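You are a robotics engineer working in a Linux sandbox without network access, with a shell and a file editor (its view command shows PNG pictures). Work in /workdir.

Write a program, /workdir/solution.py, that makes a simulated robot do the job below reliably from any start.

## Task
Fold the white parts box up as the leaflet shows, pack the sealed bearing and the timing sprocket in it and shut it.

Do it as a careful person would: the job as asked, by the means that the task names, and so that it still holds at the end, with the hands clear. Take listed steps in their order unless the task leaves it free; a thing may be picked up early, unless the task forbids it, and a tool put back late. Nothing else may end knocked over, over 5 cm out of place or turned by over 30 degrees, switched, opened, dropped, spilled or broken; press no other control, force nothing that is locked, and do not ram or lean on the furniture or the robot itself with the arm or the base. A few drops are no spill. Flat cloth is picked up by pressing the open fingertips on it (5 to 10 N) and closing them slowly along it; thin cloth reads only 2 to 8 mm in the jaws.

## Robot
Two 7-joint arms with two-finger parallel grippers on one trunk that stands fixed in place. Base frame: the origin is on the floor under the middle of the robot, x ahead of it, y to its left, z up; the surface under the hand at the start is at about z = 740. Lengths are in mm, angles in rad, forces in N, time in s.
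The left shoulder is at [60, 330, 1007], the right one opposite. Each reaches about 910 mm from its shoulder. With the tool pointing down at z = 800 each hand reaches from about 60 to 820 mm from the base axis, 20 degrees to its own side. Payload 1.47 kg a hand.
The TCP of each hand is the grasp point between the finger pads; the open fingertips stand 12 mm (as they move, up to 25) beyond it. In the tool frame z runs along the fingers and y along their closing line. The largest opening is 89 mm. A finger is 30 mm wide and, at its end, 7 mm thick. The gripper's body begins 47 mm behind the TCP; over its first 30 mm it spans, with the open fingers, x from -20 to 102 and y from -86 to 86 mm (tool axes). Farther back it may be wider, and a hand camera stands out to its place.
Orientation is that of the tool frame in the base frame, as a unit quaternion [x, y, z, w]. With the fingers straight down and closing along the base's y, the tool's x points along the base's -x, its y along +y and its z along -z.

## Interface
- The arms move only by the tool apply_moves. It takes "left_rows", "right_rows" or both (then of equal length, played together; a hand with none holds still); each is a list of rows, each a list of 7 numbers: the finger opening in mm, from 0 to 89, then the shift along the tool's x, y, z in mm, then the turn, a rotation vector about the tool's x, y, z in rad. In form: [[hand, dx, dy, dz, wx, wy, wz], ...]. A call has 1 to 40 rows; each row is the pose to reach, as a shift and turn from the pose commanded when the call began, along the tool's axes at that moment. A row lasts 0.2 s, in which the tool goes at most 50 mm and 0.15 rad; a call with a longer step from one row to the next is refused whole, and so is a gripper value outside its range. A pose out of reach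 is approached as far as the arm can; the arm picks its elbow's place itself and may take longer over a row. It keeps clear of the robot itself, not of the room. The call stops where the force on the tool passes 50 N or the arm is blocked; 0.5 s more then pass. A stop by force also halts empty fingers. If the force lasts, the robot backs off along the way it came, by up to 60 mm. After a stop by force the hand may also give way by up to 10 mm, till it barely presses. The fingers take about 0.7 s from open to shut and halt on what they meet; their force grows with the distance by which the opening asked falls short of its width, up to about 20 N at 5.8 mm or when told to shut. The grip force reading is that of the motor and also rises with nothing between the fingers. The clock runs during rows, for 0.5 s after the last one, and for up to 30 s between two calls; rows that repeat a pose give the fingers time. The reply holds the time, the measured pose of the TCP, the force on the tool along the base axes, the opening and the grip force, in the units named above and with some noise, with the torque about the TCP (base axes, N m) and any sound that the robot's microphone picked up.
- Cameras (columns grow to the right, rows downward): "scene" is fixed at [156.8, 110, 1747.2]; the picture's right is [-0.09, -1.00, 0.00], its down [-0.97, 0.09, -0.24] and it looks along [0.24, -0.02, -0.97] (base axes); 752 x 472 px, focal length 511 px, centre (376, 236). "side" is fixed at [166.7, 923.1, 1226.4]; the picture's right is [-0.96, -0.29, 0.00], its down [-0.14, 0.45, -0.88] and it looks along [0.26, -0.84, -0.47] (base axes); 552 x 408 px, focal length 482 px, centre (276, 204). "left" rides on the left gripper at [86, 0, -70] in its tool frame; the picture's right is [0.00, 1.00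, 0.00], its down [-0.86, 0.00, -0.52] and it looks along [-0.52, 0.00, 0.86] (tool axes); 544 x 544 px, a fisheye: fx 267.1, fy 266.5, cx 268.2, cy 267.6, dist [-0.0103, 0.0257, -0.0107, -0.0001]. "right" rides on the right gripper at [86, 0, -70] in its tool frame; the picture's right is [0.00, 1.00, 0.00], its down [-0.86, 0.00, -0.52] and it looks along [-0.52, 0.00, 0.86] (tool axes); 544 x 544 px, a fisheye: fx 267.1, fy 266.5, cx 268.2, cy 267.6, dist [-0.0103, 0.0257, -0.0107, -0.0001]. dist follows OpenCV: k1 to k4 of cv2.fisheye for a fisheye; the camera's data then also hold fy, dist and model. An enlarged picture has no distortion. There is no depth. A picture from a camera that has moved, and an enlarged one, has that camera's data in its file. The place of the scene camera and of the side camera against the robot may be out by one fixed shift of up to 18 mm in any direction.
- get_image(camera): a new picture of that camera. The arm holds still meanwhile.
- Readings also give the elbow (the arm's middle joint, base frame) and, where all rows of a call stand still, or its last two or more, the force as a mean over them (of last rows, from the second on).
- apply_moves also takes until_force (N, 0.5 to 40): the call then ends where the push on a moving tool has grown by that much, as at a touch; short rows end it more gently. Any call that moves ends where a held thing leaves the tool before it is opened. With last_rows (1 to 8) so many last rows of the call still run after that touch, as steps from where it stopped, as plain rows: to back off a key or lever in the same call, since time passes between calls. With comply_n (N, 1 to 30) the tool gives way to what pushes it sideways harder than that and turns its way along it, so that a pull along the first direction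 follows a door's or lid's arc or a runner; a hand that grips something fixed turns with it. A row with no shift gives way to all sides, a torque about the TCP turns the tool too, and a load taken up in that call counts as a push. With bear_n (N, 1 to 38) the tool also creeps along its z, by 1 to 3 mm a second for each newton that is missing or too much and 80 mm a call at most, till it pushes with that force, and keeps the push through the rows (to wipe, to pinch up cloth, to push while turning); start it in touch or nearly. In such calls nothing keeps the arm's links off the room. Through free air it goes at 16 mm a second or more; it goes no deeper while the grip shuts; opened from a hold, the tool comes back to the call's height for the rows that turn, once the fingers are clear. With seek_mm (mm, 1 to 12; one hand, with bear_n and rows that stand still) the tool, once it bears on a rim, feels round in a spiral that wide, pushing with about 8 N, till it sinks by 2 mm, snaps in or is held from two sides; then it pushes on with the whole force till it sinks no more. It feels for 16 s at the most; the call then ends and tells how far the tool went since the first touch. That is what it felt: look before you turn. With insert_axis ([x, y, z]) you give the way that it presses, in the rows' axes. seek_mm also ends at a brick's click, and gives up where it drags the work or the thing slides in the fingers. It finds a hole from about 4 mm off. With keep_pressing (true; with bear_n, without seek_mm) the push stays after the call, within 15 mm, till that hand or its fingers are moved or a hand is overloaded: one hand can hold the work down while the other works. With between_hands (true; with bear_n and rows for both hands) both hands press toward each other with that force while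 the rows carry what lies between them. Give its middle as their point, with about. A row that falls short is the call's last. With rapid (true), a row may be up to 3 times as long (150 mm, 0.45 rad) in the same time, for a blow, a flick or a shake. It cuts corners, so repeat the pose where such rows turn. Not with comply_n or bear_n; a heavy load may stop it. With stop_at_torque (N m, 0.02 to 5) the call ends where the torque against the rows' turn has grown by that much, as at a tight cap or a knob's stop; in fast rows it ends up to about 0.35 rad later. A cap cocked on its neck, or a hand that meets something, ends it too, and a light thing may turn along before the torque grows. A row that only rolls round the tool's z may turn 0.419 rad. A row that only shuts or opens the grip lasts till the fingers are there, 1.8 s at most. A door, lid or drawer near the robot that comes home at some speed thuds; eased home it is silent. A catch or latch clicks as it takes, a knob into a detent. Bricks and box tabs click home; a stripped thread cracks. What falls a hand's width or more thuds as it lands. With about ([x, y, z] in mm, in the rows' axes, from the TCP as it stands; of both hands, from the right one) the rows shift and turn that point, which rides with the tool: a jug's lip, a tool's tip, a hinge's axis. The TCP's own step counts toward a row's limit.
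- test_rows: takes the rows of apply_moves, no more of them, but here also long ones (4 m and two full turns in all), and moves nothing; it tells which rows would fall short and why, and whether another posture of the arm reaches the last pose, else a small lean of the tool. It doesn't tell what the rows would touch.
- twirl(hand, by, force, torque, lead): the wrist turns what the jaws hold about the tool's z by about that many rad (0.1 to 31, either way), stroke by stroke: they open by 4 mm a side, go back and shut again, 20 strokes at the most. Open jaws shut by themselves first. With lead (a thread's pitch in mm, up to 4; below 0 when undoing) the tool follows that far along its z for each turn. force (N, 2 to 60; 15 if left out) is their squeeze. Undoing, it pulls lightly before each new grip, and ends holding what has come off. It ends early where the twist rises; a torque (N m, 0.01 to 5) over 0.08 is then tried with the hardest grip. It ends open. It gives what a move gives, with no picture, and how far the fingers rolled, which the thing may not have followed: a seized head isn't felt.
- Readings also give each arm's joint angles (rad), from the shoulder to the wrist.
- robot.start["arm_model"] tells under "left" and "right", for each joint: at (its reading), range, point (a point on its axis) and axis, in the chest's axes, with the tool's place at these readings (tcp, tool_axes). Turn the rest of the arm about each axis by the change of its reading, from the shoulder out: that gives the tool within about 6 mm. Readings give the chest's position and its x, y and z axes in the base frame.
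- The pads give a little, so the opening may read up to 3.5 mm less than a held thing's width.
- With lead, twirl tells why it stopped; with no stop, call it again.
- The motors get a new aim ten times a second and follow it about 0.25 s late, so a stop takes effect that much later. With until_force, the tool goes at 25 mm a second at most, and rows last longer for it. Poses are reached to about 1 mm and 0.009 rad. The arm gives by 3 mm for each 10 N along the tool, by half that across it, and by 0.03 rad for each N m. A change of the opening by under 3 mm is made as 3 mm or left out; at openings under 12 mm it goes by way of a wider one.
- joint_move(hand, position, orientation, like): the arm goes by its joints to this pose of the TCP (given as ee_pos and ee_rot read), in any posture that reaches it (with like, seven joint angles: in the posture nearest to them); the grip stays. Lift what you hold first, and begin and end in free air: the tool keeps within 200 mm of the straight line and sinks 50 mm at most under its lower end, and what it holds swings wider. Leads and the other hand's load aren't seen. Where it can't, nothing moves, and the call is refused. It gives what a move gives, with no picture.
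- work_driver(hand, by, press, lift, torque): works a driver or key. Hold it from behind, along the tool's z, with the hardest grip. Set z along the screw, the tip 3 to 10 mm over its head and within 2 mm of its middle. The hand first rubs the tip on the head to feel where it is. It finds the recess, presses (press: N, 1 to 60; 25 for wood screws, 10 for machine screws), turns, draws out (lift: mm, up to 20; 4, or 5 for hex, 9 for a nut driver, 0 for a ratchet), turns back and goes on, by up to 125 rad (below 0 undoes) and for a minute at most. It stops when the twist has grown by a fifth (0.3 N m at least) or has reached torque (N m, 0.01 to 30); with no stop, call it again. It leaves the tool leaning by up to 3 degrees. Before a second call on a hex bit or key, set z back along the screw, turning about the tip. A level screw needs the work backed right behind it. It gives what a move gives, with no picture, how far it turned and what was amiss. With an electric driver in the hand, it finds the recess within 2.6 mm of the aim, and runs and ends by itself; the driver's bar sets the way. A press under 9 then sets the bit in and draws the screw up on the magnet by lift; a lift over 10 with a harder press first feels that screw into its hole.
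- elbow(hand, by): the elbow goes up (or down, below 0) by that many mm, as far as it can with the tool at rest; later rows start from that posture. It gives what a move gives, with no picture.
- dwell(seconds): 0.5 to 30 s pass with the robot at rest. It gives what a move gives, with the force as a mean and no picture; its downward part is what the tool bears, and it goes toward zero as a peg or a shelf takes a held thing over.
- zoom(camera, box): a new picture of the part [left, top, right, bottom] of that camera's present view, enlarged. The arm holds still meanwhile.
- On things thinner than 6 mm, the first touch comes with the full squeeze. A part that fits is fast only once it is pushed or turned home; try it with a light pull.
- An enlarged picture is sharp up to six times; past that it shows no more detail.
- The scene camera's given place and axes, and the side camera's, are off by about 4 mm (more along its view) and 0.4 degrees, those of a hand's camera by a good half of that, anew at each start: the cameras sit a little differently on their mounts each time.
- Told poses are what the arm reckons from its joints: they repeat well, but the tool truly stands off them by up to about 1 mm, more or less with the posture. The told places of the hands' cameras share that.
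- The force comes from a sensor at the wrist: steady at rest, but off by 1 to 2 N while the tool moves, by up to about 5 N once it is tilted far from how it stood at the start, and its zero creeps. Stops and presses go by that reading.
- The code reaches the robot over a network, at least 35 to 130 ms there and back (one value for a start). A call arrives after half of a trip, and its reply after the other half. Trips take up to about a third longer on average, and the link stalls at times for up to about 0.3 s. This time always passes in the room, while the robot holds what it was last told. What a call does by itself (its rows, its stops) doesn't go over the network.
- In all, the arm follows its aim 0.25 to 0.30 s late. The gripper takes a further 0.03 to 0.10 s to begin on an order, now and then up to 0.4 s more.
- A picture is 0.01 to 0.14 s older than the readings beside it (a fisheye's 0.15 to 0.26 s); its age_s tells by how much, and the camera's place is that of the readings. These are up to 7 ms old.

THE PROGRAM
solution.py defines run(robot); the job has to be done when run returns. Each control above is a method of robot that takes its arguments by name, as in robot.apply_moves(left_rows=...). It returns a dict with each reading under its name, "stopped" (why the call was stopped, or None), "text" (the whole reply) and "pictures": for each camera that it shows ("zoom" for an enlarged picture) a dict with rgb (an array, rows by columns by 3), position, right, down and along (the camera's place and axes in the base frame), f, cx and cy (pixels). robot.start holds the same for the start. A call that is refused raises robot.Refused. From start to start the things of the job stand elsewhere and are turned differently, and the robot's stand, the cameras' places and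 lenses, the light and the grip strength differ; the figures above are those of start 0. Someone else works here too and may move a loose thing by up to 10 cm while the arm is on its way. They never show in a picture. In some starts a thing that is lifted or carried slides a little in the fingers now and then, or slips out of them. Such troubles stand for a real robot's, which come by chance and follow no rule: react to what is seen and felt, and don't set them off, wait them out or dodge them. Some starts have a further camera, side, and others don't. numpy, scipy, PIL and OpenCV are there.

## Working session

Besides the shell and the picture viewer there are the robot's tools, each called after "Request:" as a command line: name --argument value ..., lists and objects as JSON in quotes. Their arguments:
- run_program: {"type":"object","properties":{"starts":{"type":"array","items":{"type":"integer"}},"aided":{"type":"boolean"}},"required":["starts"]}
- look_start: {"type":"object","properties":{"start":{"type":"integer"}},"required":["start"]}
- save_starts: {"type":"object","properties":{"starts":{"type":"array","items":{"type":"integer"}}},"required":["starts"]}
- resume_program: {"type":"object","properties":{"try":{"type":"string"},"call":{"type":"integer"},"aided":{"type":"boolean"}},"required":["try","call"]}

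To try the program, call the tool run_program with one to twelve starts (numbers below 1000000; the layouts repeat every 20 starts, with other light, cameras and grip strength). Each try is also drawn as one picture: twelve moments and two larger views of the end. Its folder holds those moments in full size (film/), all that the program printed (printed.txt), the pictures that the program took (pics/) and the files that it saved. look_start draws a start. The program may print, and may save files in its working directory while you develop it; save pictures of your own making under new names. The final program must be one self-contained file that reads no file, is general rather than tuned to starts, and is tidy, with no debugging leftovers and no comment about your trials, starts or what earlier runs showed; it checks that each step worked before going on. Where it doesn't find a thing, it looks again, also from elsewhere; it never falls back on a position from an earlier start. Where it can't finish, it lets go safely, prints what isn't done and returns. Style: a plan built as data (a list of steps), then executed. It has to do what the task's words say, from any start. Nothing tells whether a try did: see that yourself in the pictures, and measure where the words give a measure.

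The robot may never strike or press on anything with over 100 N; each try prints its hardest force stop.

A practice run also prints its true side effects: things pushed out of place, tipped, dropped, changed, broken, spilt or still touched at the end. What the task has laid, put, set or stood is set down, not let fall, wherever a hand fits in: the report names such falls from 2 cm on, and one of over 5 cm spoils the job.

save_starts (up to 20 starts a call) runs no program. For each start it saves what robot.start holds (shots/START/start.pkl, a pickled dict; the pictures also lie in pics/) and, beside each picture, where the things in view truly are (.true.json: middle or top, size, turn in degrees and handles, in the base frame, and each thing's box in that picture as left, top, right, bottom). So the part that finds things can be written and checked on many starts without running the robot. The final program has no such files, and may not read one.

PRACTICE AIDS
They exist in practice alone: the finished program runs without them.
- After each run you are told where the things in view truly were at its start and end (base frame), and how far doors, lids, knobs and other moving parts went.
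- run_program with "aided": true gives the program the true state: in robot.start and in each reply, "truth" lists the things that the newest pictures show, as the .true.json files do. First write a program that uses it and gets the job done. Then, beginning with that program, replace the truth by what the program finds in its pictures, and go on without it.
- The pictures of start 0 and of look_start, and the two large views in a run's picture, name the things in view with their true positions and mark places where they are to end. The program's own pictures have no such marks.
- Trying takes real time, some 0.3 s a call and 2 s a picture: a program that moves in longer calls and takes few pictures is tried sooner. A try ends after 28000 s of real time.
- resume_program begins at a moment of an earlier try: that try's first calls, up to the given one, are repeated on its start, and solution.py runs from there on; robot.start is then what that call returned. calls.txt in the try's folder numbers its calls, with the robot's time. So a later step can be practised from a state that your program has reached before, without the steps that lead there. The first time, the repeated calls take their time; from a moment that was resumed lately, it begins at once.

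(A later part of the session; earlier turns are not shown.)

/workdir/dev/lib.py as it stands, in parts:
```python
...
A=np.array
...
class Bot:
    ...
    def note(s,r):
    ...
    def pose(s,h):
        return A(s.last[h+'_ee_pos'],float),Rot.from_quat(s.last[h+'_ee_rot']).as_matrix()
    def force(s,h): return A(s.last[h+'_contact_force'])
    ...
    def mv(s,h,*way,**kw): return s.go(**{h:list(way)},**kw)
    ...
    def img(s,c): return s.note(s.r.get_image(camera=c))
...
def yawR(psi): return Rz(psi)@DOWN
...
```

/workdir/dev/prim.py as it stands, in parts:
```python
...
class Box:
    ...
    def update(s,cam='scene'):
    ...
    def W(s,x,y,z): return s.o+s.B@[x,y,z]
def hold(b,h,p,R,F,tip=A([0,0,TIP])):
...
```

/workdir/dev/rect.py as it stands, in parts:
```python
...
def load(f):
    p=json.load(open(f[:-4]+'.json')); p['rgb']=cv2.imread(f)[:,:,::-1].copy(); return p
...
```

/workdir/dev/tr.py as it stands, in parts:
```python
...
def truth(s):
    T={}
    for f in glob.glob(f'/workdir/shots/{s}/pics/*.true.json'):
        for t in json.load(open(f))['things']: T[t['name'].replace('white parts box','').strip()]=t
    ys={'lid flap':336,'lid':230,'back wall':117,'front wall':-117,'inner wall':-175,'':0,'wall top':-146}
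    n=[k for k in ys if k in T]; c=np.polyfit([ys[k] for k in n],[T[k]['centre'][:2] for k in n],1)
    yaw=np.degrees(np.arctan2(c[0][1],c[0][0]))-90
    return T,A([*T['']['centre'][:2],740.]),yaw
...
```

```bash
cd /workdir; ls; ls dev runs; cat dev/lib.py; cat dev/prim.py; cat dev/e7.py; cat dev/mk
```

```text
dev
pics
runs
shots
solution.py
start0
tab.py
v
dev:
e1.py
e2.py
e3.py
e4.py
e5.py
e6.py
e7.py
lib.py
mk
mont.py
prim.py
rect.py
tr.py

runs:
002_start10
003_start7
004_start7
005_start7
006_start7
007_start7
008_start7
009_start7
010_start7
011_start7
012_start7
013_start7
014_start7
015_start7
016_start7
017_start7
018_start7
import numpy as np, time, pickle
from scipy.spatial.transform import Rotation as Rot
np.set_printoptions(precision=1, suppress=True, linewidth=200)
A=np.array
def Rz(d): return Rot.from_euler('z',d,degrees=True).as_matrix()
def Ry(d): return Rot.from_euler('y',d,degrees=True).as_matrix()
def Rx(d): return Rot.from_euler('x',d,degrees=True).as_matrix()
DOWN=np.diag([-1.,1,-1])
class Bot:
    def __init__(s,robot):
        s.r=robot; s.last=robot.start; s.cmd={}; s.truth={}; s.pics={}; s.fresh=set()
        for h in ('left','right'):
            p,R=s.pose(h); s.cmd[h]=[p,R,min(89.,float(s.last[h+'_width']))]
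            if s.cmd[h][2]<3: s.cmd[h][2]=0.
        s.note(robot.start)
        s.log={}
        if robot.start['clock']>0 and 'RESUME' in globals():
            k=min(RESUME,key=lambda c:abs(c-robot.start['clock']) if c<=robot.start['clock']+.01 else 1e9)
            s.cmd={h:[A(v[0]),A(v[1]),v[2]] for h,v in RESUME[k].items()}; print('resumed',k,robot.start['clock'])
    def save(s):
        s.log[s.last['clock']]={h:[v[0].tolist(),v[1].tolist(),float(v[2])] for h,v in s.cmd.items()}
        open('state.txt','w').write(repr(s.log))
        with open('data.txt','a') as f: f.write(repr([(h,s.last[h+'_joint angles'],s.cmd[h][0].tolist(),s.cmd[h][1].tolist(),s.last[h+'_ee_pos'],s.last[h+'_ee_rot'],s.last[h+'_contact_force'],s.last[h+'_torque']) for h in s.cmd])+'\n')
    def note(s,r):
        if 'left_ee_pos' in r: s.last=r
        for l in r.get('text','').split('\n'):
            if l and not l.startswith(('clock','left_','right_','chest','left joints','right joints','taken')) and 'as was asked' not in l and 'f, cx and cy' not in l: print('  MSG',l[:260])
        s.pics.update(r.get('pictures') or {})
        tr=r.get('truth')
        if tr:
            if isinstance(tr,dict): tr=tr['things']
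            s.fresh=set()
            for t in tr:
                n=t['name'].replace('white parts box','').strip() or 'box'
                s.truth[n]=t; s.fresh.add(n)
        return r
    def pose(s,h):
        return A(s.last[h+'_ee_pos'],float),Rot.from_quat(s.last[h+'_ee_rot']).as_matrix()
    def force(s,h): return A(s.last[h+'_contact_force'])
    def dense(s,h,way,step,ang):
        out=[]; p,R,w=s.cmd[h]
        for q in way:
            p2=p if q[0] is None else A(q[0],float); R2=R if q[1] is None else q[1]; w2=w if len(q)<3 or q[2] is None else q[2]
            rv=Rot.from_matrix(R.T@R2).as_rotvec()
            n=max(1,int(np.ceil(max(np.linalg.norm(p2-p)/step,np.linalg.norm(rv)/ang))))
            for i in range(1,n+1): out.append((p+(p2-p)*i/n,R@Rot.from_rotvec(rv*i/n).as_matrix(),w+(w2-w)*i/n))
            p,R,w=p2,R2,w2
        return out
    def rows(s,h,ps):
        p0,R0,_=s.cmd[h]
        return [[float(w),*map(float,R0.T@(p-p0)),*map(float,Rot.from_matrix(R0.T@R).as_rotvec())] for p,R,w in ps]
    def go(s,left=None,right=None,step=40,ang=.13,**kw):
        P={h:s.dense(h,w,step,ang) for h,w in (('left',left),('right',right)) if w}
        n=max(len(v) for v in P.values())
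        for v in P.values(): v+= [v[-1]]*(n-len(v))
        for i in range(0,n,40):
            r=s.note(s.r.apply_moves(**{h+'_rows':s.rows(h,v[i:i+40]) for h,v in P.items()},**kw))
            for h,v in P.items():
                s.cmd[h]=list(v[i:i+40][-1])
                if r['stopped'] or 'bear_n' in kw:
                    s.cmd[h][:2]=s.pose(h)
                e=np.linalg.norm(s.pose(h)[0]-s.cmd[h][0])
                if e>2.5 and np.linalg.norm(s.force(h))<2.5:
                    print('  OFF',h,s.pose(h)[0]-s.cmd[h][0],np.round(r[h+'_joint angles'],2).tolist()); s.cmd[h][:2]=s.pose(h)
            s.save()
            if r['stopped']: break
        return r
    def mv(s,h,*way,**kw): return s.go(**{h:list(way)},**kw)
    def jm(s,h,p,R,like=None):
        kw={} if like is None else dict(like=[float(x) for x in like])
        r=s.note(s.r.joint_move(hand=h,position=[float(x) for x in p],orientation=[float(x) for x in Rot.from_matrix(R).as_quat()],**kw))
        s.cmd[h][:2]=A(p,float),R; s.save()
        return r
    def img(s,c): return s.note(s.r.get_image(camera=c))
    def zoom_at(s,c,p,half,pic=None):
        if c not in s.pics or c in ('left','right'): s.img(c)
        pic=s.pics[c]
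        u=project(pic,A([p],float))[0]
        return s.note(s.r.zoom(camera=c,box=[int(u[0]-half),int(u[1]-half*.7),int(u[0]+half),int(u[1]+half*.7)]))
    def angles(s):
        return ' '.join(f"{''.join(x[0] for x in n.split()).upper()}{'' if n in s.fresh else '?'}={t['now']:.0f}" for n,t in sorted(s.truth.items()) if 'now' in t)
    def frame(s):
        b=s.truth['box']; return A([b['centre'][0],b['centre'][1],740.]),Rz(b['yaw'])
def project(pic,P):
    d=P-A(pic['position']); x=d@A(pic['right']); y=d@A(pic['down']); z=d@A(pic['along'])
    if pic.get('model')=='fisheye':
        r=np.hypot(x,y); t=np.arctan2(r,z); k=pic['dist']
        td=t*(1+k[0]*t**2+k[1]*t**4+k[2]*t**6+k[3]*t**8)/np.maximum(r,1e-9)
        return np.stack([pic['f']*x*td+pic['cx'],pic['fy']*y*td+pic['cy']],-1)
    return np.stack([pic['f']*x/z+pic['cx'],pic.get('fy',pic['f'])*y/z+pic['cy']],-1)
def yawR(psi): return Rz(psi)@DOWN
def turn(b,h,psi,p=None,w=None):
    """waypoints turning hand h to the unwrapped yaw psi (left 0..330, right -330..0)"""
    p0,R0,_=b.cmd[h]; j=b.last[h+'_joint angles']
    cur=np.degrees(np.arctan2(-R0[1,0],-R0[0,0]))
    sh=A([60,330 if h=='left' else -330]); az=np.degrees(np.arctan2(p0[1]-sh[1],p0[0]-sh[0]))
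    est=(180+np.degrees(j[6])+az) if h=='left' else (-180-np.degrees(j[6])+az)
    cur+=360*round((est-cur)/360)
    n=max(1,int(abs(psi-cur)/60)+1); p=p0 if p is None else A(p,float)
    return [(p0+(p-p0)*i/n,yawR(cur+(psi-cur)*i/n),w) for i in range(1,n+1)]
def ext(w): return 12+np.sqrt(55**2-(35.465-(88.9-w)/2)**2)-42.04
TIP=24.
Z=A([0,0,1.])
class Box:
    def __init__(s,b):
        s.b=b
    def update(s,cam='scene'):
        b=s.b; b.img(cam); T=b.truth
        if 'box' not in b.fresh: b.img('side')
        s.o=A([*T['box']['centre'][:2],740.])
        ys={'lid flap':336,'lid':230,'back wall':117,'front wall':-117,'inner wall':-175,'box':0,'wall top':-146}
        n=[k for k in ys if k in T and k in b.fresh]; c=np.polyfit([ys[k] for k in n],[T[k]['centre'][:2] for k in n],1) if len(n)>2 else None
        s.yaw=T['box']['yaw']
        if c is not None:
            y=np.degrees(np.arctan2(c[0][1],c[0][0]))-90
            if abs(y-s.yaw)<.8: s.yaw=y
        s.B=Rz(s.yaw)
    def W(s,x,y,z): return s.o+s.B@[x,y,z]
def hold(b,h,p,R,F,tip=A([0,0,TIP])):
    p=p-R@tip
    b.mv(h,(p+[0,0,12],R))
    b.mv(h,(p+[0,0,3],R),step=4)
    c=p-[0,0,6]
    for i in range(4):
        b.mv(h,(c,R),(None,None),(None,None),step=3); e=b.force(h)-F
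        if np.abs(e).max()<2.5: break
        c=c+e*.55
    print('hold',b.force(h))
def fold(b,h,hinge,u,L,R,over,name,N=9):
    """hinge: point on the hinge line at table level; u: outward unit vector"""
    t=np.cross(Z,u); tip=A([15*np.sign(-(u@R[:,0])),0,TIP])
    P=lambda a,z,s=0:(hinge+u*a+Z*z+t*s-R@tip,R)
    def cur():
        p,RR=b.pose(h); d=p+RR@tip-hinge; return A([d@u,d[2],d@t])
    def F(): f=b.force(h); return A([f@u,f[2],f@t])
    def rep(tag):
        b.img('side'); print(tag,cur(),F(),b.truth[name]['now'],b.truth['box']['centre'],b.truth['box']['yaw'])
    still=[(None,None)]*2
    b.mv(h,P(L+5,8)); b.mv(h,P(L+5,-4),step=1,until_force=2); z0=cur()[1]; print('z0',z0)
    def bite(n):
        c=A([L-n*.7,z0-.3,0])
        b.mv(h,P(L+2,z0-.3),step=2)
        for i in range(3):
            b.mv(h,P(*c),*still,step=1.5); f=F(); 
            e=A([f[0]-n,f[1]-1,f[2]])
            if np.abs(e).max()<1.5: break
            c+=e*[.7,.4,.5]
        return c,cur()
    c,e=bite(6); rep('bite1')
    b.mv(h,P(*(c+[0,4,0])),step=.5); rep('lift1')
    b.mv(h,P(e[0]+2,c[1]+3,0),step=1); 
    c,e=bite(N); rep('bite2')
    def arc(th,dz=0,pre=1): a=np.radians(th); return P(e[0]+(c[0]-e[0])*pre-L*(1-np.cos(a)),c[1]+2*min(1,th/5)+L*np.sin(a)+dz,c[2]*pre)
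    b.mv(h,*[arc(a) for a in np.arange(1,12,1.)],*[arc(a) for a in np.arange(12,46,2.)],step=5); rep('lift2')
    b.mv(h,P(e[0]+3,25),P(e[0]+3,z0+2),step=4); rep('rest')
    r=L-8
    way=[P(e[0]-2,z0+2)]
    for th in range(20,91,5):
        a=np.radians(th); way.append(P(e[0]-L+L*np.cos(a)+1.5*np.sin(a)-4,L*np.sin(a)+1.5-12))
    b.mv(h,*way,step=5); rep('90')
    last=90
    for ov in over:
        way=[]
        for th in range(last+5,ov+1,5):
            a=np.radians(th); rr=L-12; way.append(P(e[0]-L+rr*np.cos(a)+1.5*np.sin(a)-3*np.sin(a),1.5+rr*np.sin(a)-1.5*np.cos(a)+3*np.cos(a)))
        b.mv(h,*way,step=5); rep(ov)
        b.mv(h,*way[::-1],P(e[0]-L+25,L-12),step=8); rep('rest'); 
    b.mv(h,P(e[0]-L+25,L+20))
def run(robot):
    b=Bot(robot); x=Box(b); x.update(); W=x.W; Y=x.yaw; B=x.B
    b.go(left=turn(b,'left',270+Y,W(0,60,150),0),right=turn(b,'right',Y,W(-165,-35,150),0))
    hold(b,'left',W(0,35,3),B@Rx(-20)@yawR(270),B@[3,0,28])
    fold(b,'right',W(-86.5,-35,0),B@[-1,0,0],52,B@yawR(0),[110,130,150,165],'left side')
    b.note(robot.dwell(seconds=20)); b.img('side'); print(b.angles())
    b.note(robot.dwell(seconds=30)); b.img('side'); print(b.angles())
#!/usr/bin/env python3
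import sys,glob,os
os.chdir('/workdir/dev'); a=sys.argv[1:]; pre=''
if a[0]=='-r':
    d=glob.glob('/workdir/runs/%03d_*'%int(a[1]))[0]; c=int(a[2]); a=a[3:]
    t=float(open(d+'/calls.txt').read().split('\n')[c-1].split()[1])
    st=eval(open(glob.glob(d+'/**/state.txt',recursive=True)[0]).read())
    k=max(x for x in st if x<=t+.06); pre='RESUME=%r\n'%{k:st[k]}; print(d,'call',c,t,'state',k)
open('../solution.py','w').write(pre+''.join(open(f).read() for f in a))
```

View /workdir/start0/pics/000_scene.png

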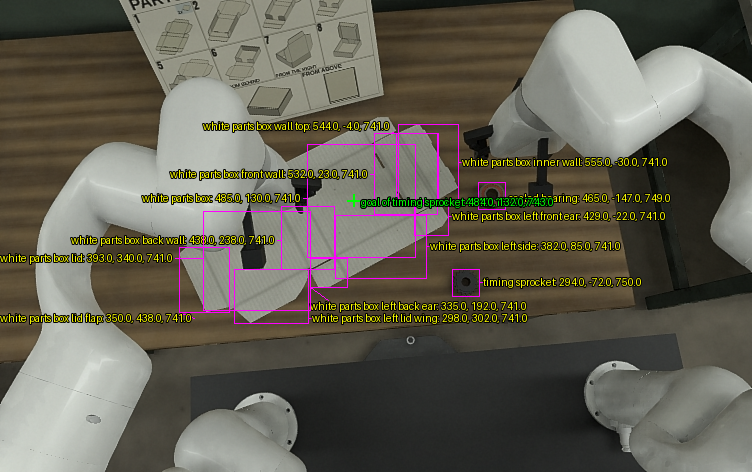

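```bash
cd /workdir; ls -lt v | head -50; ls runs/002_start10/pics runs/003_start7/pics; cat start0/pics/000_scene.true.json 2>/dev/null | head -50; cat shots/7/pics/*scene.true.json | python3 -c "
import json,sys
d=json.load(sys.stdin)
for t in (d['things'] if isinstance(d,dict) else d): print(t)"
```

```text
total 16872
-rw-r--r-- 1 agent agent 1426868 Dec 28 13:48 m.png
-rw-r--r-- 1 agent agent 1462238 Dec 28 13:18 r.png
-rw-r--r-- 1 agent agent 2543498 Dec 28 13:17 m2.png
-rw-r--r-- 1 agent agent 1830142 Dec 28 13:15 leaf.png
-rw-r--r-- 1 agent agent 4070971 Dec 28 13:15 all1.png
-rw-r--r-- 1 agent agent 5937415 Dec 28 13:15 all0.png
runs/002_start10/pics:
000_left.json
000_left.png
000_right.json
000_right.png
000_scene.json
000_scene.png
000_side.json
000_side.png
001_zoom.json
001_zoom.png
002_zoom.json
002_zoom.png
003_zoom.json
003_zoom.png
004_zoom.json
004_zoom.png
005_zoom.json
005_zoom.png
006_side.json
006_side.png

runs/003_start7/pics:
000_left.json
000_left.png
000_right.json
000_right.png
000_scene.json
000_scene.png
000_side.json
000_side.png
002_zoom.json
002_zoom.png
003_zoom.json
003_zoom.png
004_zoom.json
004_zoom.png
005_zoom.json
005_zoom.png
006_zoom.json
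006_zoom.png
007_zoom.json
007_zoom.png
011_right.json
011_right.png
019_zoom.json
019_zoom.png
021_zoom.json
021_zoom.png
022_zoom.json
022_zoom.png
024_zoom.json
024_zoom.png
{'name': 'white parts box', 'centre': [490.0, 57.0, 741.0], 'size': [173.0, 183.0, 3.0], 'yaw': 1.0, 'tilt': 0, 'foot_top_z': [740.0, 743.0], 'box': [307, 138, 411, 229]}
{'name': 'sealed bearing', 'centre': [323.0, -253.0, 749.0], 'size': [50.0, 50.0, 18.0], 'yaw': -153.0, 'tilt': 0, 'foot_top_z': [740.0, 758.0], 'box': [448, 288, 474, 314]}
{'name': 'white parts box inside', 'top': [489.0, 59.0, 743.0], 'size': [146.0, 146.0], 'yaw': 1.0}
{'name': 'timing sprocket', 'centre': [423.0, -283.0, 750.0], 'size': [49.0, 49.0, 20.0], 'yaw': 103.0, 'tilt': 0, 'foot_top_z': [740.0, 760.0], 'box': [479, 252, 503, 276]}
{'name': 'white parts box back wall', 'centre': [487.0, 174.0, 741.0], 'moves': 'turns', 'axis': [1.0, 0.03, 0.0], 'pivot': [487.0, 148.0, 741.0], 'now': -0.0, 'shut_open': [90.0, 0.0], 'box': [286, 135, 335, 199]}
{'name': 'white parts box left side', 'centre': [377.0, 54.0, 741.0], 'moves': 'turns', 'axis': [-0.03, 1.0, 0.0], 'pivot': [403.0, 55.0, 741.0], 'now': 0.0, 'shut_open': [90.0, 0.0], 'box': [299, 199, 382, 249]}
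{'name': 'white parts box left back ear', 'centre': [375.0, 171.0, 741.0], 'handles': [[384.0, 193.0, 741.0]], 'moves': 'turns', 'axis': [1.0, 0.03, 0.0], 'pivot': [375.0, 142.0, 741.0], 'now': 0.0, 'shut_open': [90.0, 0.0], 'box': [278, 191, 308, 219]}
{'name': 'white parts box right side', 'centre': [602.0, 60.0, 741.0], 'moves': 'turns', 'axis': [0.03, -1.0, 0.0], 'pivot': [576.0, 59.0, 741.0], 'now': 0.0, 'shut_open': [90.0, 0.0], 'box': [340, 116, 418, 161]}
{'name': 'white parts box right back ear', 'centre': [598.0, 176.0, 741.0], 'handles': [[594.0, 198.0, 741.0]], 'moves': 'turns', 'axis': [1.0, 0.03, 0.0], 'pivot': [600.0, 148.0, 741.0], 'now': 0.0, 'shut_open': [90.0, 0.0]}
{'name': 'white parts box front wall', 'centre': [493.0, -60.0, 741.0], 'moves': 'turns', 'axis': [-1.0, -0.03, 0.0], 'pivot': [492.0, -35.0, 741.0], 'now': -0.0, 'shut_open': [90.0, 0.0], 'box': [383, 161, 432, 238]}
{'name': 'white parts box lid', 'centre': [484.0, 286.0, 741.0], 'moves': 'turns', 'axis': [1.0, 0.03, 0.0], 'pivot': [486.0, 199.0, 741.0], 'now': 0.0, 'shut_open': [90.0, 0.0], 'box': [219, 111, 313, 189]}
{'name': 'white parts box left front ear', 'centre': [381.0, -64.0, 741.0], 'handles': [[391.0, -86.0, 741.0]], 'moves': 'turns', 'axis': [-1.0, -0.03, 0.0], 'pivot': [379.0, -34.0, 741.0], 'now': -0.0, 'shut_open': [90.0, 0.0], 'box': [373, 229, 406, 255]}
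{'name': 'white parts box left lid wing', 'centre': [382.0, 287.0, 741.0], 'handles': [[366.0, 298.0, 741.0]], 'moves': 'turns', 'axis': [-0.03, 1.0, 0.0], 'pivot': [402.0, 284.0, 741.0], 'now': 0.0, 'shut_open': [90.0, 0.0], 'box': [220, 164, 285, 198]}
{'name': 'white parts box wall top', 'centre': [493.0, -89.0, 741.0], 'moves': 'turns', 'axis': [-1.0, -0.03, 0.0], 'pivot': [493.0, -86.0, 741.0], 'now': -0.0, 'shut_open': [90.0, 0.0], 'box': [405, 170, 434, 237]}
{'name': 'white parts box right front ear', 'centre': [605.0, -58.0, 741.0], 'handles': [[601.0, -81.0, 741.0]], 'moves': 'turns', 'axis': [-1.0, -0.03, 0.0], 'pivot': [605.0, -28.0, 741.0], 'now': -0.0, 'shut_open': [90.0, 0.0], 'box': [410, 143, 440, 169]}
{'name': 'white parts box right lid wing', 'centre': [585.0, 292.0, 741.0], 'handles': [[600.0, 304.0, 741.0]], 'moves': 'turns', 'axis': [0.03, -1.0, 0.0], 'pivot': [566.0, 288.0, 741.0], 'now': 0.0, 'shut_open': [90.0, 0.0]}
```

View /workdir/v/leaf.png

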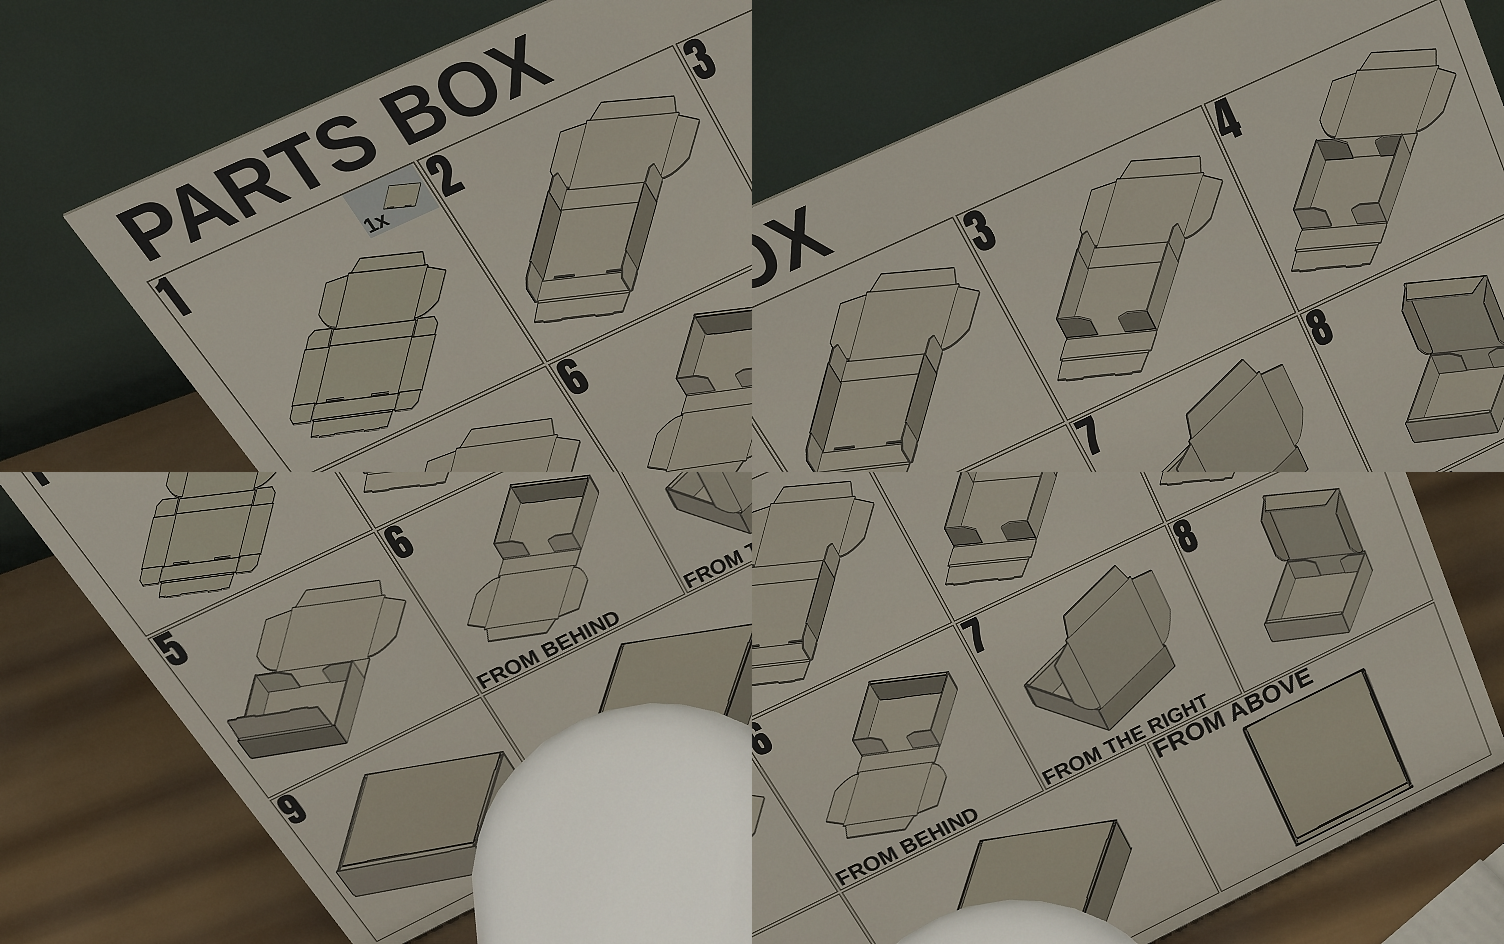

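View /workdir/v/all0.png

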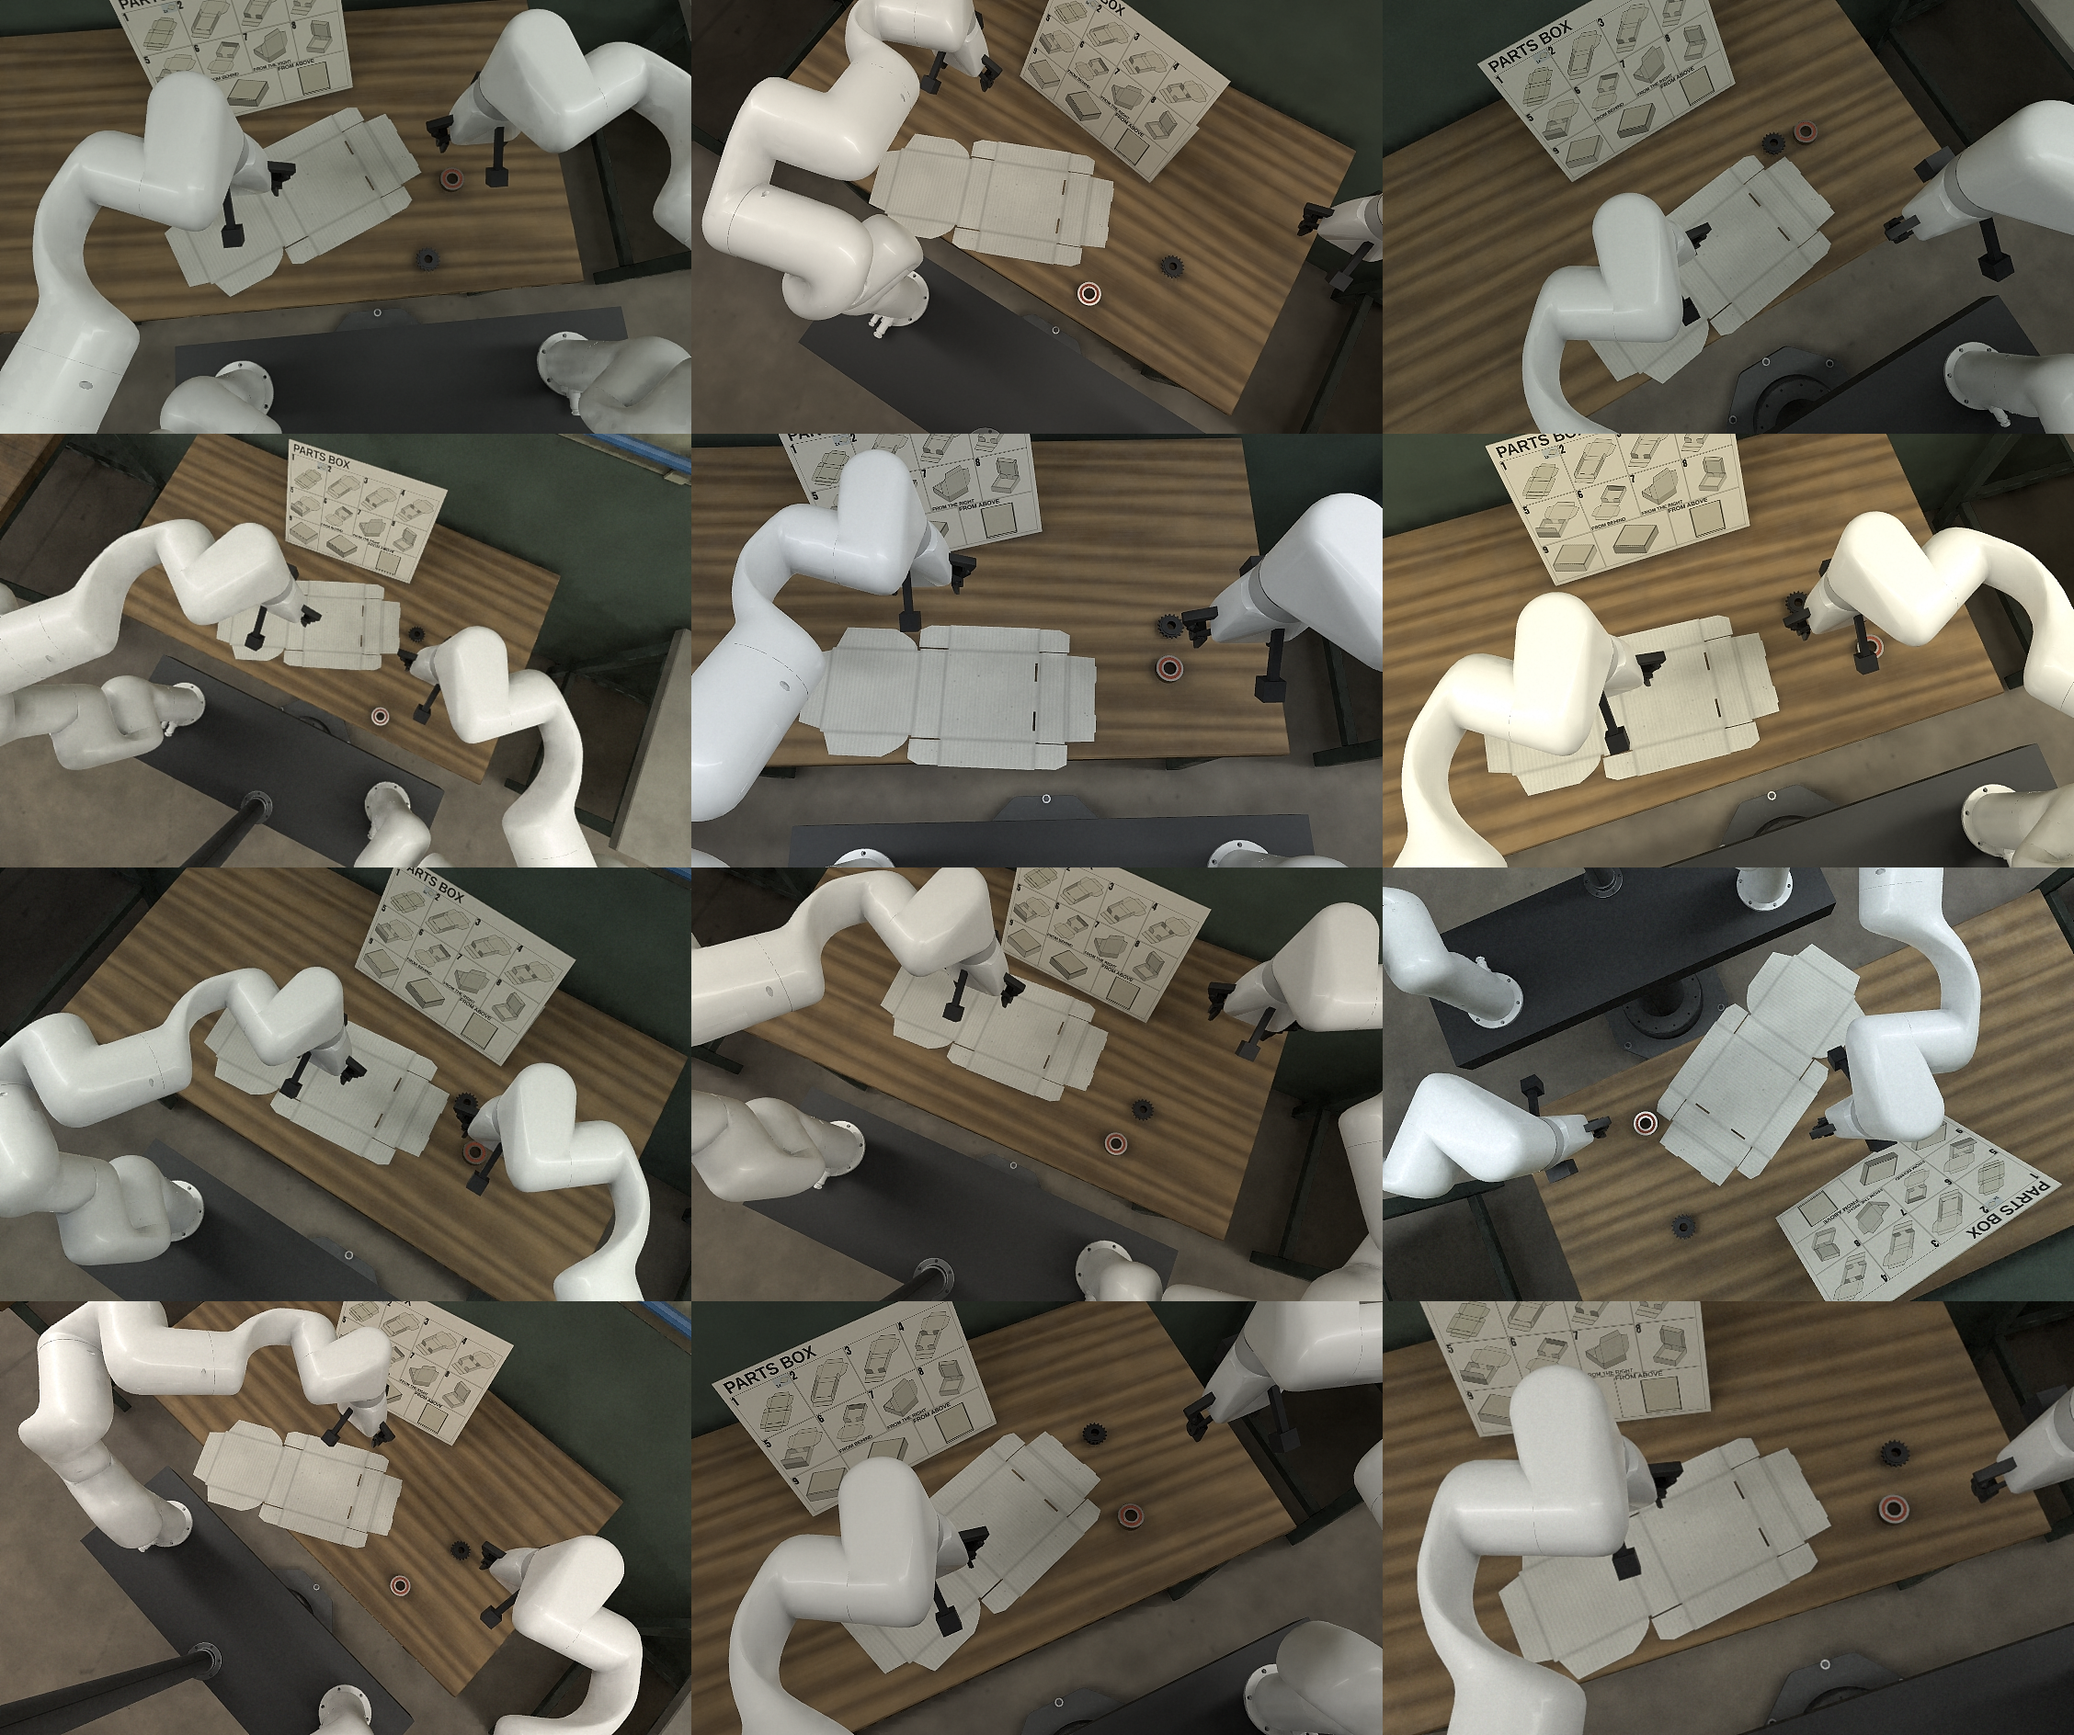

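```bash
cd /workdir; cat dev/e6.py; cat runs/017_start7/printed.txt | head -60; cat runs/017_start7/calls.txt | tail -50; python3 - <<'E'
import pickle
s=pickle.load(open('shots/7/start.pkl','rb'))
print(s.keys()); print(s['arm_model'])
E
```

```text
def run(robot):
    b=Bot(robot); o=A([490,57,740.]); B=Rz(1.4); Y=1.4
    W=lambda x,y,z:o+B@[x,y,z]
    tip=A([-15,0,24.])
    def T(x,y,z,al=0):
        R=B@Ry(-al)@yawR(0); return (W(x,y,z)-R@tip,R)
    cur=lambda:(b.pose('right')[0]+b.pose('right')[1]@tip-o)@B
    b.cmd['right'][:2]=T(-129.1,-1.4,4.8)
    def step(c,sp=.5,al=0):
        r=b.mv('right',T(*c,al),T(*c,al),T(*c,al),step=sp); b.zoom_at('side',W(-108,0,20),40)
        F=b.force('right')@B
        print(A(c),cur(),F,b.force('left')@B,b.truth['left side']['now'],b.truth['box']['centre'])
        return F
    step([-139,0,3],1)
    step([-139,0,-.7],1)
    step([-130,-1.5,.5],1)
    for th in (5,10,15,20,25,30):
        t=np.radians(th)
        F=step([-130+52*(1-np.cos(t)),-1,1+52*np.sin(t)],1,th/2)
        if F[0]>-1: return
    for x in (-118,-112,-106,-100,-94,-88,-82):
        step([x,0,27],2,15)
    for x in (-88,-94,-100,-106,-112,-120):
        step([x,0,27],2,15)
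[-139    0    3] [-138.7    0.6    3.1] [-0.1  0.1 -0.3] [ 1.4  0.4 25.5] 1.2 [490.0, 57.0, 741.0]
[-139.     0.    -0.7] [-139.     0.5    0. ] [0.3 0.2 0.5] [ 1.4  0.4 25.6] 1.2 [490.0, 57.0, 741.0]
[-130.    -1.5    0.5] [-136.5   -0.5    0.2] [-9.8 -1.   1.4] [ 1.9  0.4 25.4] 1.1 [491.0, 57.0, 741.0]
[-129.8   -1.     5.5] [-136.    -0.4    3.9] [-8.7 -1.5 -1.7] [ 1.8  0.2 25.3] 5.5 [491.0, 57.0, 741.0]
[-129.2   -1.    10. ] [-135.3   -0.4    7.9] [-8.  -0.9 -2.2] [ 2.   0.2 25.4] 9.9 [491.0, 57.0, 741.0]
[-128.2   -1.    14.5] [-134.6   -0.4   12.3] [-8.6  0.2 -3.3] [ 2.1  0.1 25.3] 15.0 [491.0, 57.0, 741.0]
[-126.9   -1.    18.8] [-133.    -0.4   16.5] [-8.6  0.1 -2.6] [ 2.1  0.  25.2] 20.0 [491.0, 57.0, 741.0]
[-125.1   -1.    23. ] [-131.3   -0.2   21.3] [-8.6 -0.4 -1.7] [ 2.2 -0.1 25. ] 25.7 [491.0, 57.0, 741.0]
[-123.   -1.   27.] [-128.8   -0.5   26.4] [-7.7 -0.4 -1.1] [ 2.5  0.  25. ] 32.0 [491.0, 57.0, 741.0]
[-118    0   27] [-127.3    0.3   27.1] [-14.1  -3.9   3.4] [ 3.1  0.1 24.7] 34.2 [491.0, 57.0, 741.0]
[-112    0   27] [-124.1    1.5   28. ] [-18.4  -4.8   6.9] [ 6.1  0.7 23.3] 35.9 [493.0, 57.0, 741.0]
[-106    0   27] [-109.4    1.3   27.3] [-6.6 -0.2  0.5] [ 7.1  0.7 23.3] 52.4 [495.0, 58.0, 741.0]
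[-100    0   27] [-103.3    1.4   27.6] [-6.  -0.1  1. ] [ 7.   0.9 23.4] 59.8 [495.0, 58.0, 741.0]
[-94   0  27] [-97.    1.5  27.2] [-4.9  0.3  0.9] [ 6.8  0.6 23.4] 66.6 [495.0, 58.0, 741.0]
[-88   0  27] [-89.8   1.   27.1] [-4.5 -0.2  0.4] [ 6.7  0.7 23.4] 74.7 [495.0, 58.0, 741.0]
[-82   0  27] [-86.6   1.2  27.1] [-7.1 -0.9  1.8] [ 7.   0.8 23.4] 80.7 [495.0, 58.0, 741.0]
[-88   0  27] [-89.2   1.3  26.4] [-3.1  1.5 -2. ] [ 6.6  0.7 23.5] 75.0 [495.0, 58.0, 741.0]
[-94   0  27] [-93.5   0.2  26.6] [-1.9  0.4 -1.3] [ 6.5  0.7 23.6] 70.6 [495.0, 58.0, 741.0]
[-100    0   27] [-100.     0.3   26.8] [-1.3 -0.7 -1.1] [ 6.4  0.8 23.6] 63.7 [495.0, 58.0, 741.0]
[-106    0   27] [-105.7    0.4   26.6] [-0.9 -0.2 -0.9] [ 6.1  1.  23.7] 57.2 [495.0, 58.0, 741.0]
[-112    0   27] [-112.2    0.4   27.2] [-1.2  0.1 -0.2] [ 6.3  0.8 23.6] 49.8 [495.0, 58.0, 741.0]
[-120    0   27] [-119.4    0.6   27. ] [ 0.1 -0.4 -0.4] [ 6.1  0.9 23.9] 41.3 [495.0, 58.0, 741.0]
16 26.9 s apply_moves
17 26.9 s zoom
18 28.7 s apply_moves
19 28.7 s zoom
20 30.5 s apply_moves
21 33.7 s apply_moves
22 33.8 s get_image
23 33.8 s zoom
24 35.6 s apply_moves
25 35.7 s zoom
26 38.7 s apply_moves
27 38.7 s zoom
28 40.7 s apply_moves
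29 40.8 s zoom
30 42.6 s apply_moves
31 42.6 s zoom
32 44.4 s apply_moves
33 44.5 s zoom
34 46.2 s apply_moves
35 46.3 s zoom
36 48.1 s apply_moves
37 48.1 s zoom
38 49.9 s apply_moves
39 50.0 s zoom
40 51.6 s apply_moves
41 51.6 s zoom
42 53.4 s apply_moves
43 53.5 s zoom
44 55.1 s apply_moves
45 55.1 s zoom
46 56.7 s apply_moves
47 56.8 s zoom
48 58.5 s apply_moves
49 58.6 s zoom
50 60.4 s apply_moves
51 60.4 s zoom
52 62.0 s apply_moves
53 62.1 s zoom
54 63.7 s apply_moves
55 63.7 s zoom
56 65.5 s apply_moves
57 65.6 s zoom
58 67.4 s apply_moves
59 67.4 s zoom
60 69.0 s apply_moves
61 69.0 s zoom
62 70.7 s apply_moves
63 70.7 s zoom
64 72.7 s apply_moves
65 72.7 s zoom
dict_keys(['stopped', 'text', 'clock', 'left_ee_pos', 'left_ee_rot', 'left_contact_force', 'left_torque', 'left_width', 'left_gripper_force', 'left_joint angles', 'left_elbow', 'right_ee_pos', 'right_ee_rot', 'right_contact_force', 'right_torque', 'right_width', 'right_gripper_force', 'right_joint angles', 'right_elbow', 'chest position', 'chest axes', 'pictures', 'arm_model'])
{'left': {'at': [0.47264, -0.09233, 0.04241, 2.03418, 0.00401, 1.19834, -2.62655], 'range': [[-3.05433, 3.05433], [-2.02458, 2.05949], [-3.05433, 3.05433], [-0.05236, 3.15905], [-3.05433, 3.05433], [-1.65806, 3.10669], [-3.05433, 3.05433]], 'point': [[60.0, 330.0, 0.0], [60.0, 330.0, 0.0], [35.9, 342.3, 291.8], [81.4, 316.5, 296.6], [383.8, 145.7, 244.6], [383.8, 145.7, 244.6], [450.1, 108.3, 147.7]], 'axis': [[0.0, 0.0, -1.0], [0.4553, 0.8903, 0.0], [0.0821, -0.042, -0.9957], [0.4925, 0.8703, 0.0039], [-0.8118, 0.4577, 0.3627], [0.4912, 0.871, 0.0001], [-0.0012, 0.0005, 1.0]], 'slides': [False, False, False, False, False, False, False], 'tcp': [450.3, 108.2, -2.1], 'tool_axes': [[-1.0, -0.0015, -0.0012], [-0.0015, 1.0, -0.0005],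 [0.0012, -0.0005, -1.0]]}, 'right': {'at': [1.88914, -0.70058, -1.49802, 1.71042, -0.70127, 1.51058, -2.67629], 'range': [[-3.05433, 3.05433], [-2.02458, 2.05949], [-3.05433, 3.05433], [-0.05236, 3.15905], [-3.05433, 3.05433], [-1.65806, 3.10669], [-3.05433, 3.05433]], 'point': [[60.0, -330.0, 0.0], [60.0, -330.0, 0.0], [119.1, -509.4, 224.0], [167.9, -490.2, 226.5], [499.2, -380.3, 265.1], [499.2, -380.3, 265.1], [567.3, -346.4, 168.1]], 'axis': [[0.0, 0.0, 1.0], [-0.9497, -0.3131, 0.0], [0.2018, -0.6122, 0.7645], [-0.3078, 0.7014, 0.6429], [0.8927, 0.4467, -0.0599], [-0.4475, 0.8943, -0.0014], [0.0009, -0.0011, -1.0]], 'slides': [False, False, False, False, False, False, False], 'tcp': [567.4, -346.5, 18.3], 'tool_axes': [[-1.0, 0.0012, -0.0009], [0.0012, 1.0, -0.0011], [0.0009, -0.0011, -1.0]]}}
```

```bash
cd /workdir; cat > dev/e8.py <<'E'
def run(robot):
    b=Bot(robot); x=Box(b); 
    pl,Rl=b.pose('left'); b.cmd['left'][:2]=pl+[0,0,-14],Rl
    b.mv('left',(pl+[0,0,20],None),step=8)
    x.update(); W=x.W; B=x.B; print(x.o,x.yaw)
    hold(b,'left',W(70,0,3),Rl,B@[5,0,26])
    tip=A([-15,0,24.]); R=B@yawR(0)
    T=lambda x,z:(W(x,0,z)-R@tip,R)
    def arc(th,r=40): a=np.radians(th); return T(-86.5-r*np.cos(a)-1.5*np.sin(a),1.5+r*np.sin(a)-1.5*np.cos(a))
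    cur=lambda:(b.pose('right')[0]+b.pose('right')[1]@tip-x.o)@B
    def rep(t):
        b.img('side'); print(t,cur(),b.force('right')@B,b.force('left')@B,b.truth['left side']['now'],b.truth['box']['centre'],b.truth['box']['yaw'],b.last['clock'])
    b.mv('right',T(-128,30),step=8)
    for ov in (100,120,140,160,175):
        way=[arc(t) for t in range(90,ov+1,5)]
        b.mv('right',T(-100,36),*way,(None,None),step=6); rep(ov)
        b.mv('right',*way[::-1],T(-128,36),step=10); rep('rest')
    for i in range(2):
        b.note(robot.dwell(seconds=30)); rep('later')
E
dev/mk lib.py prim.py e8.py
```

```text
(no output)
```

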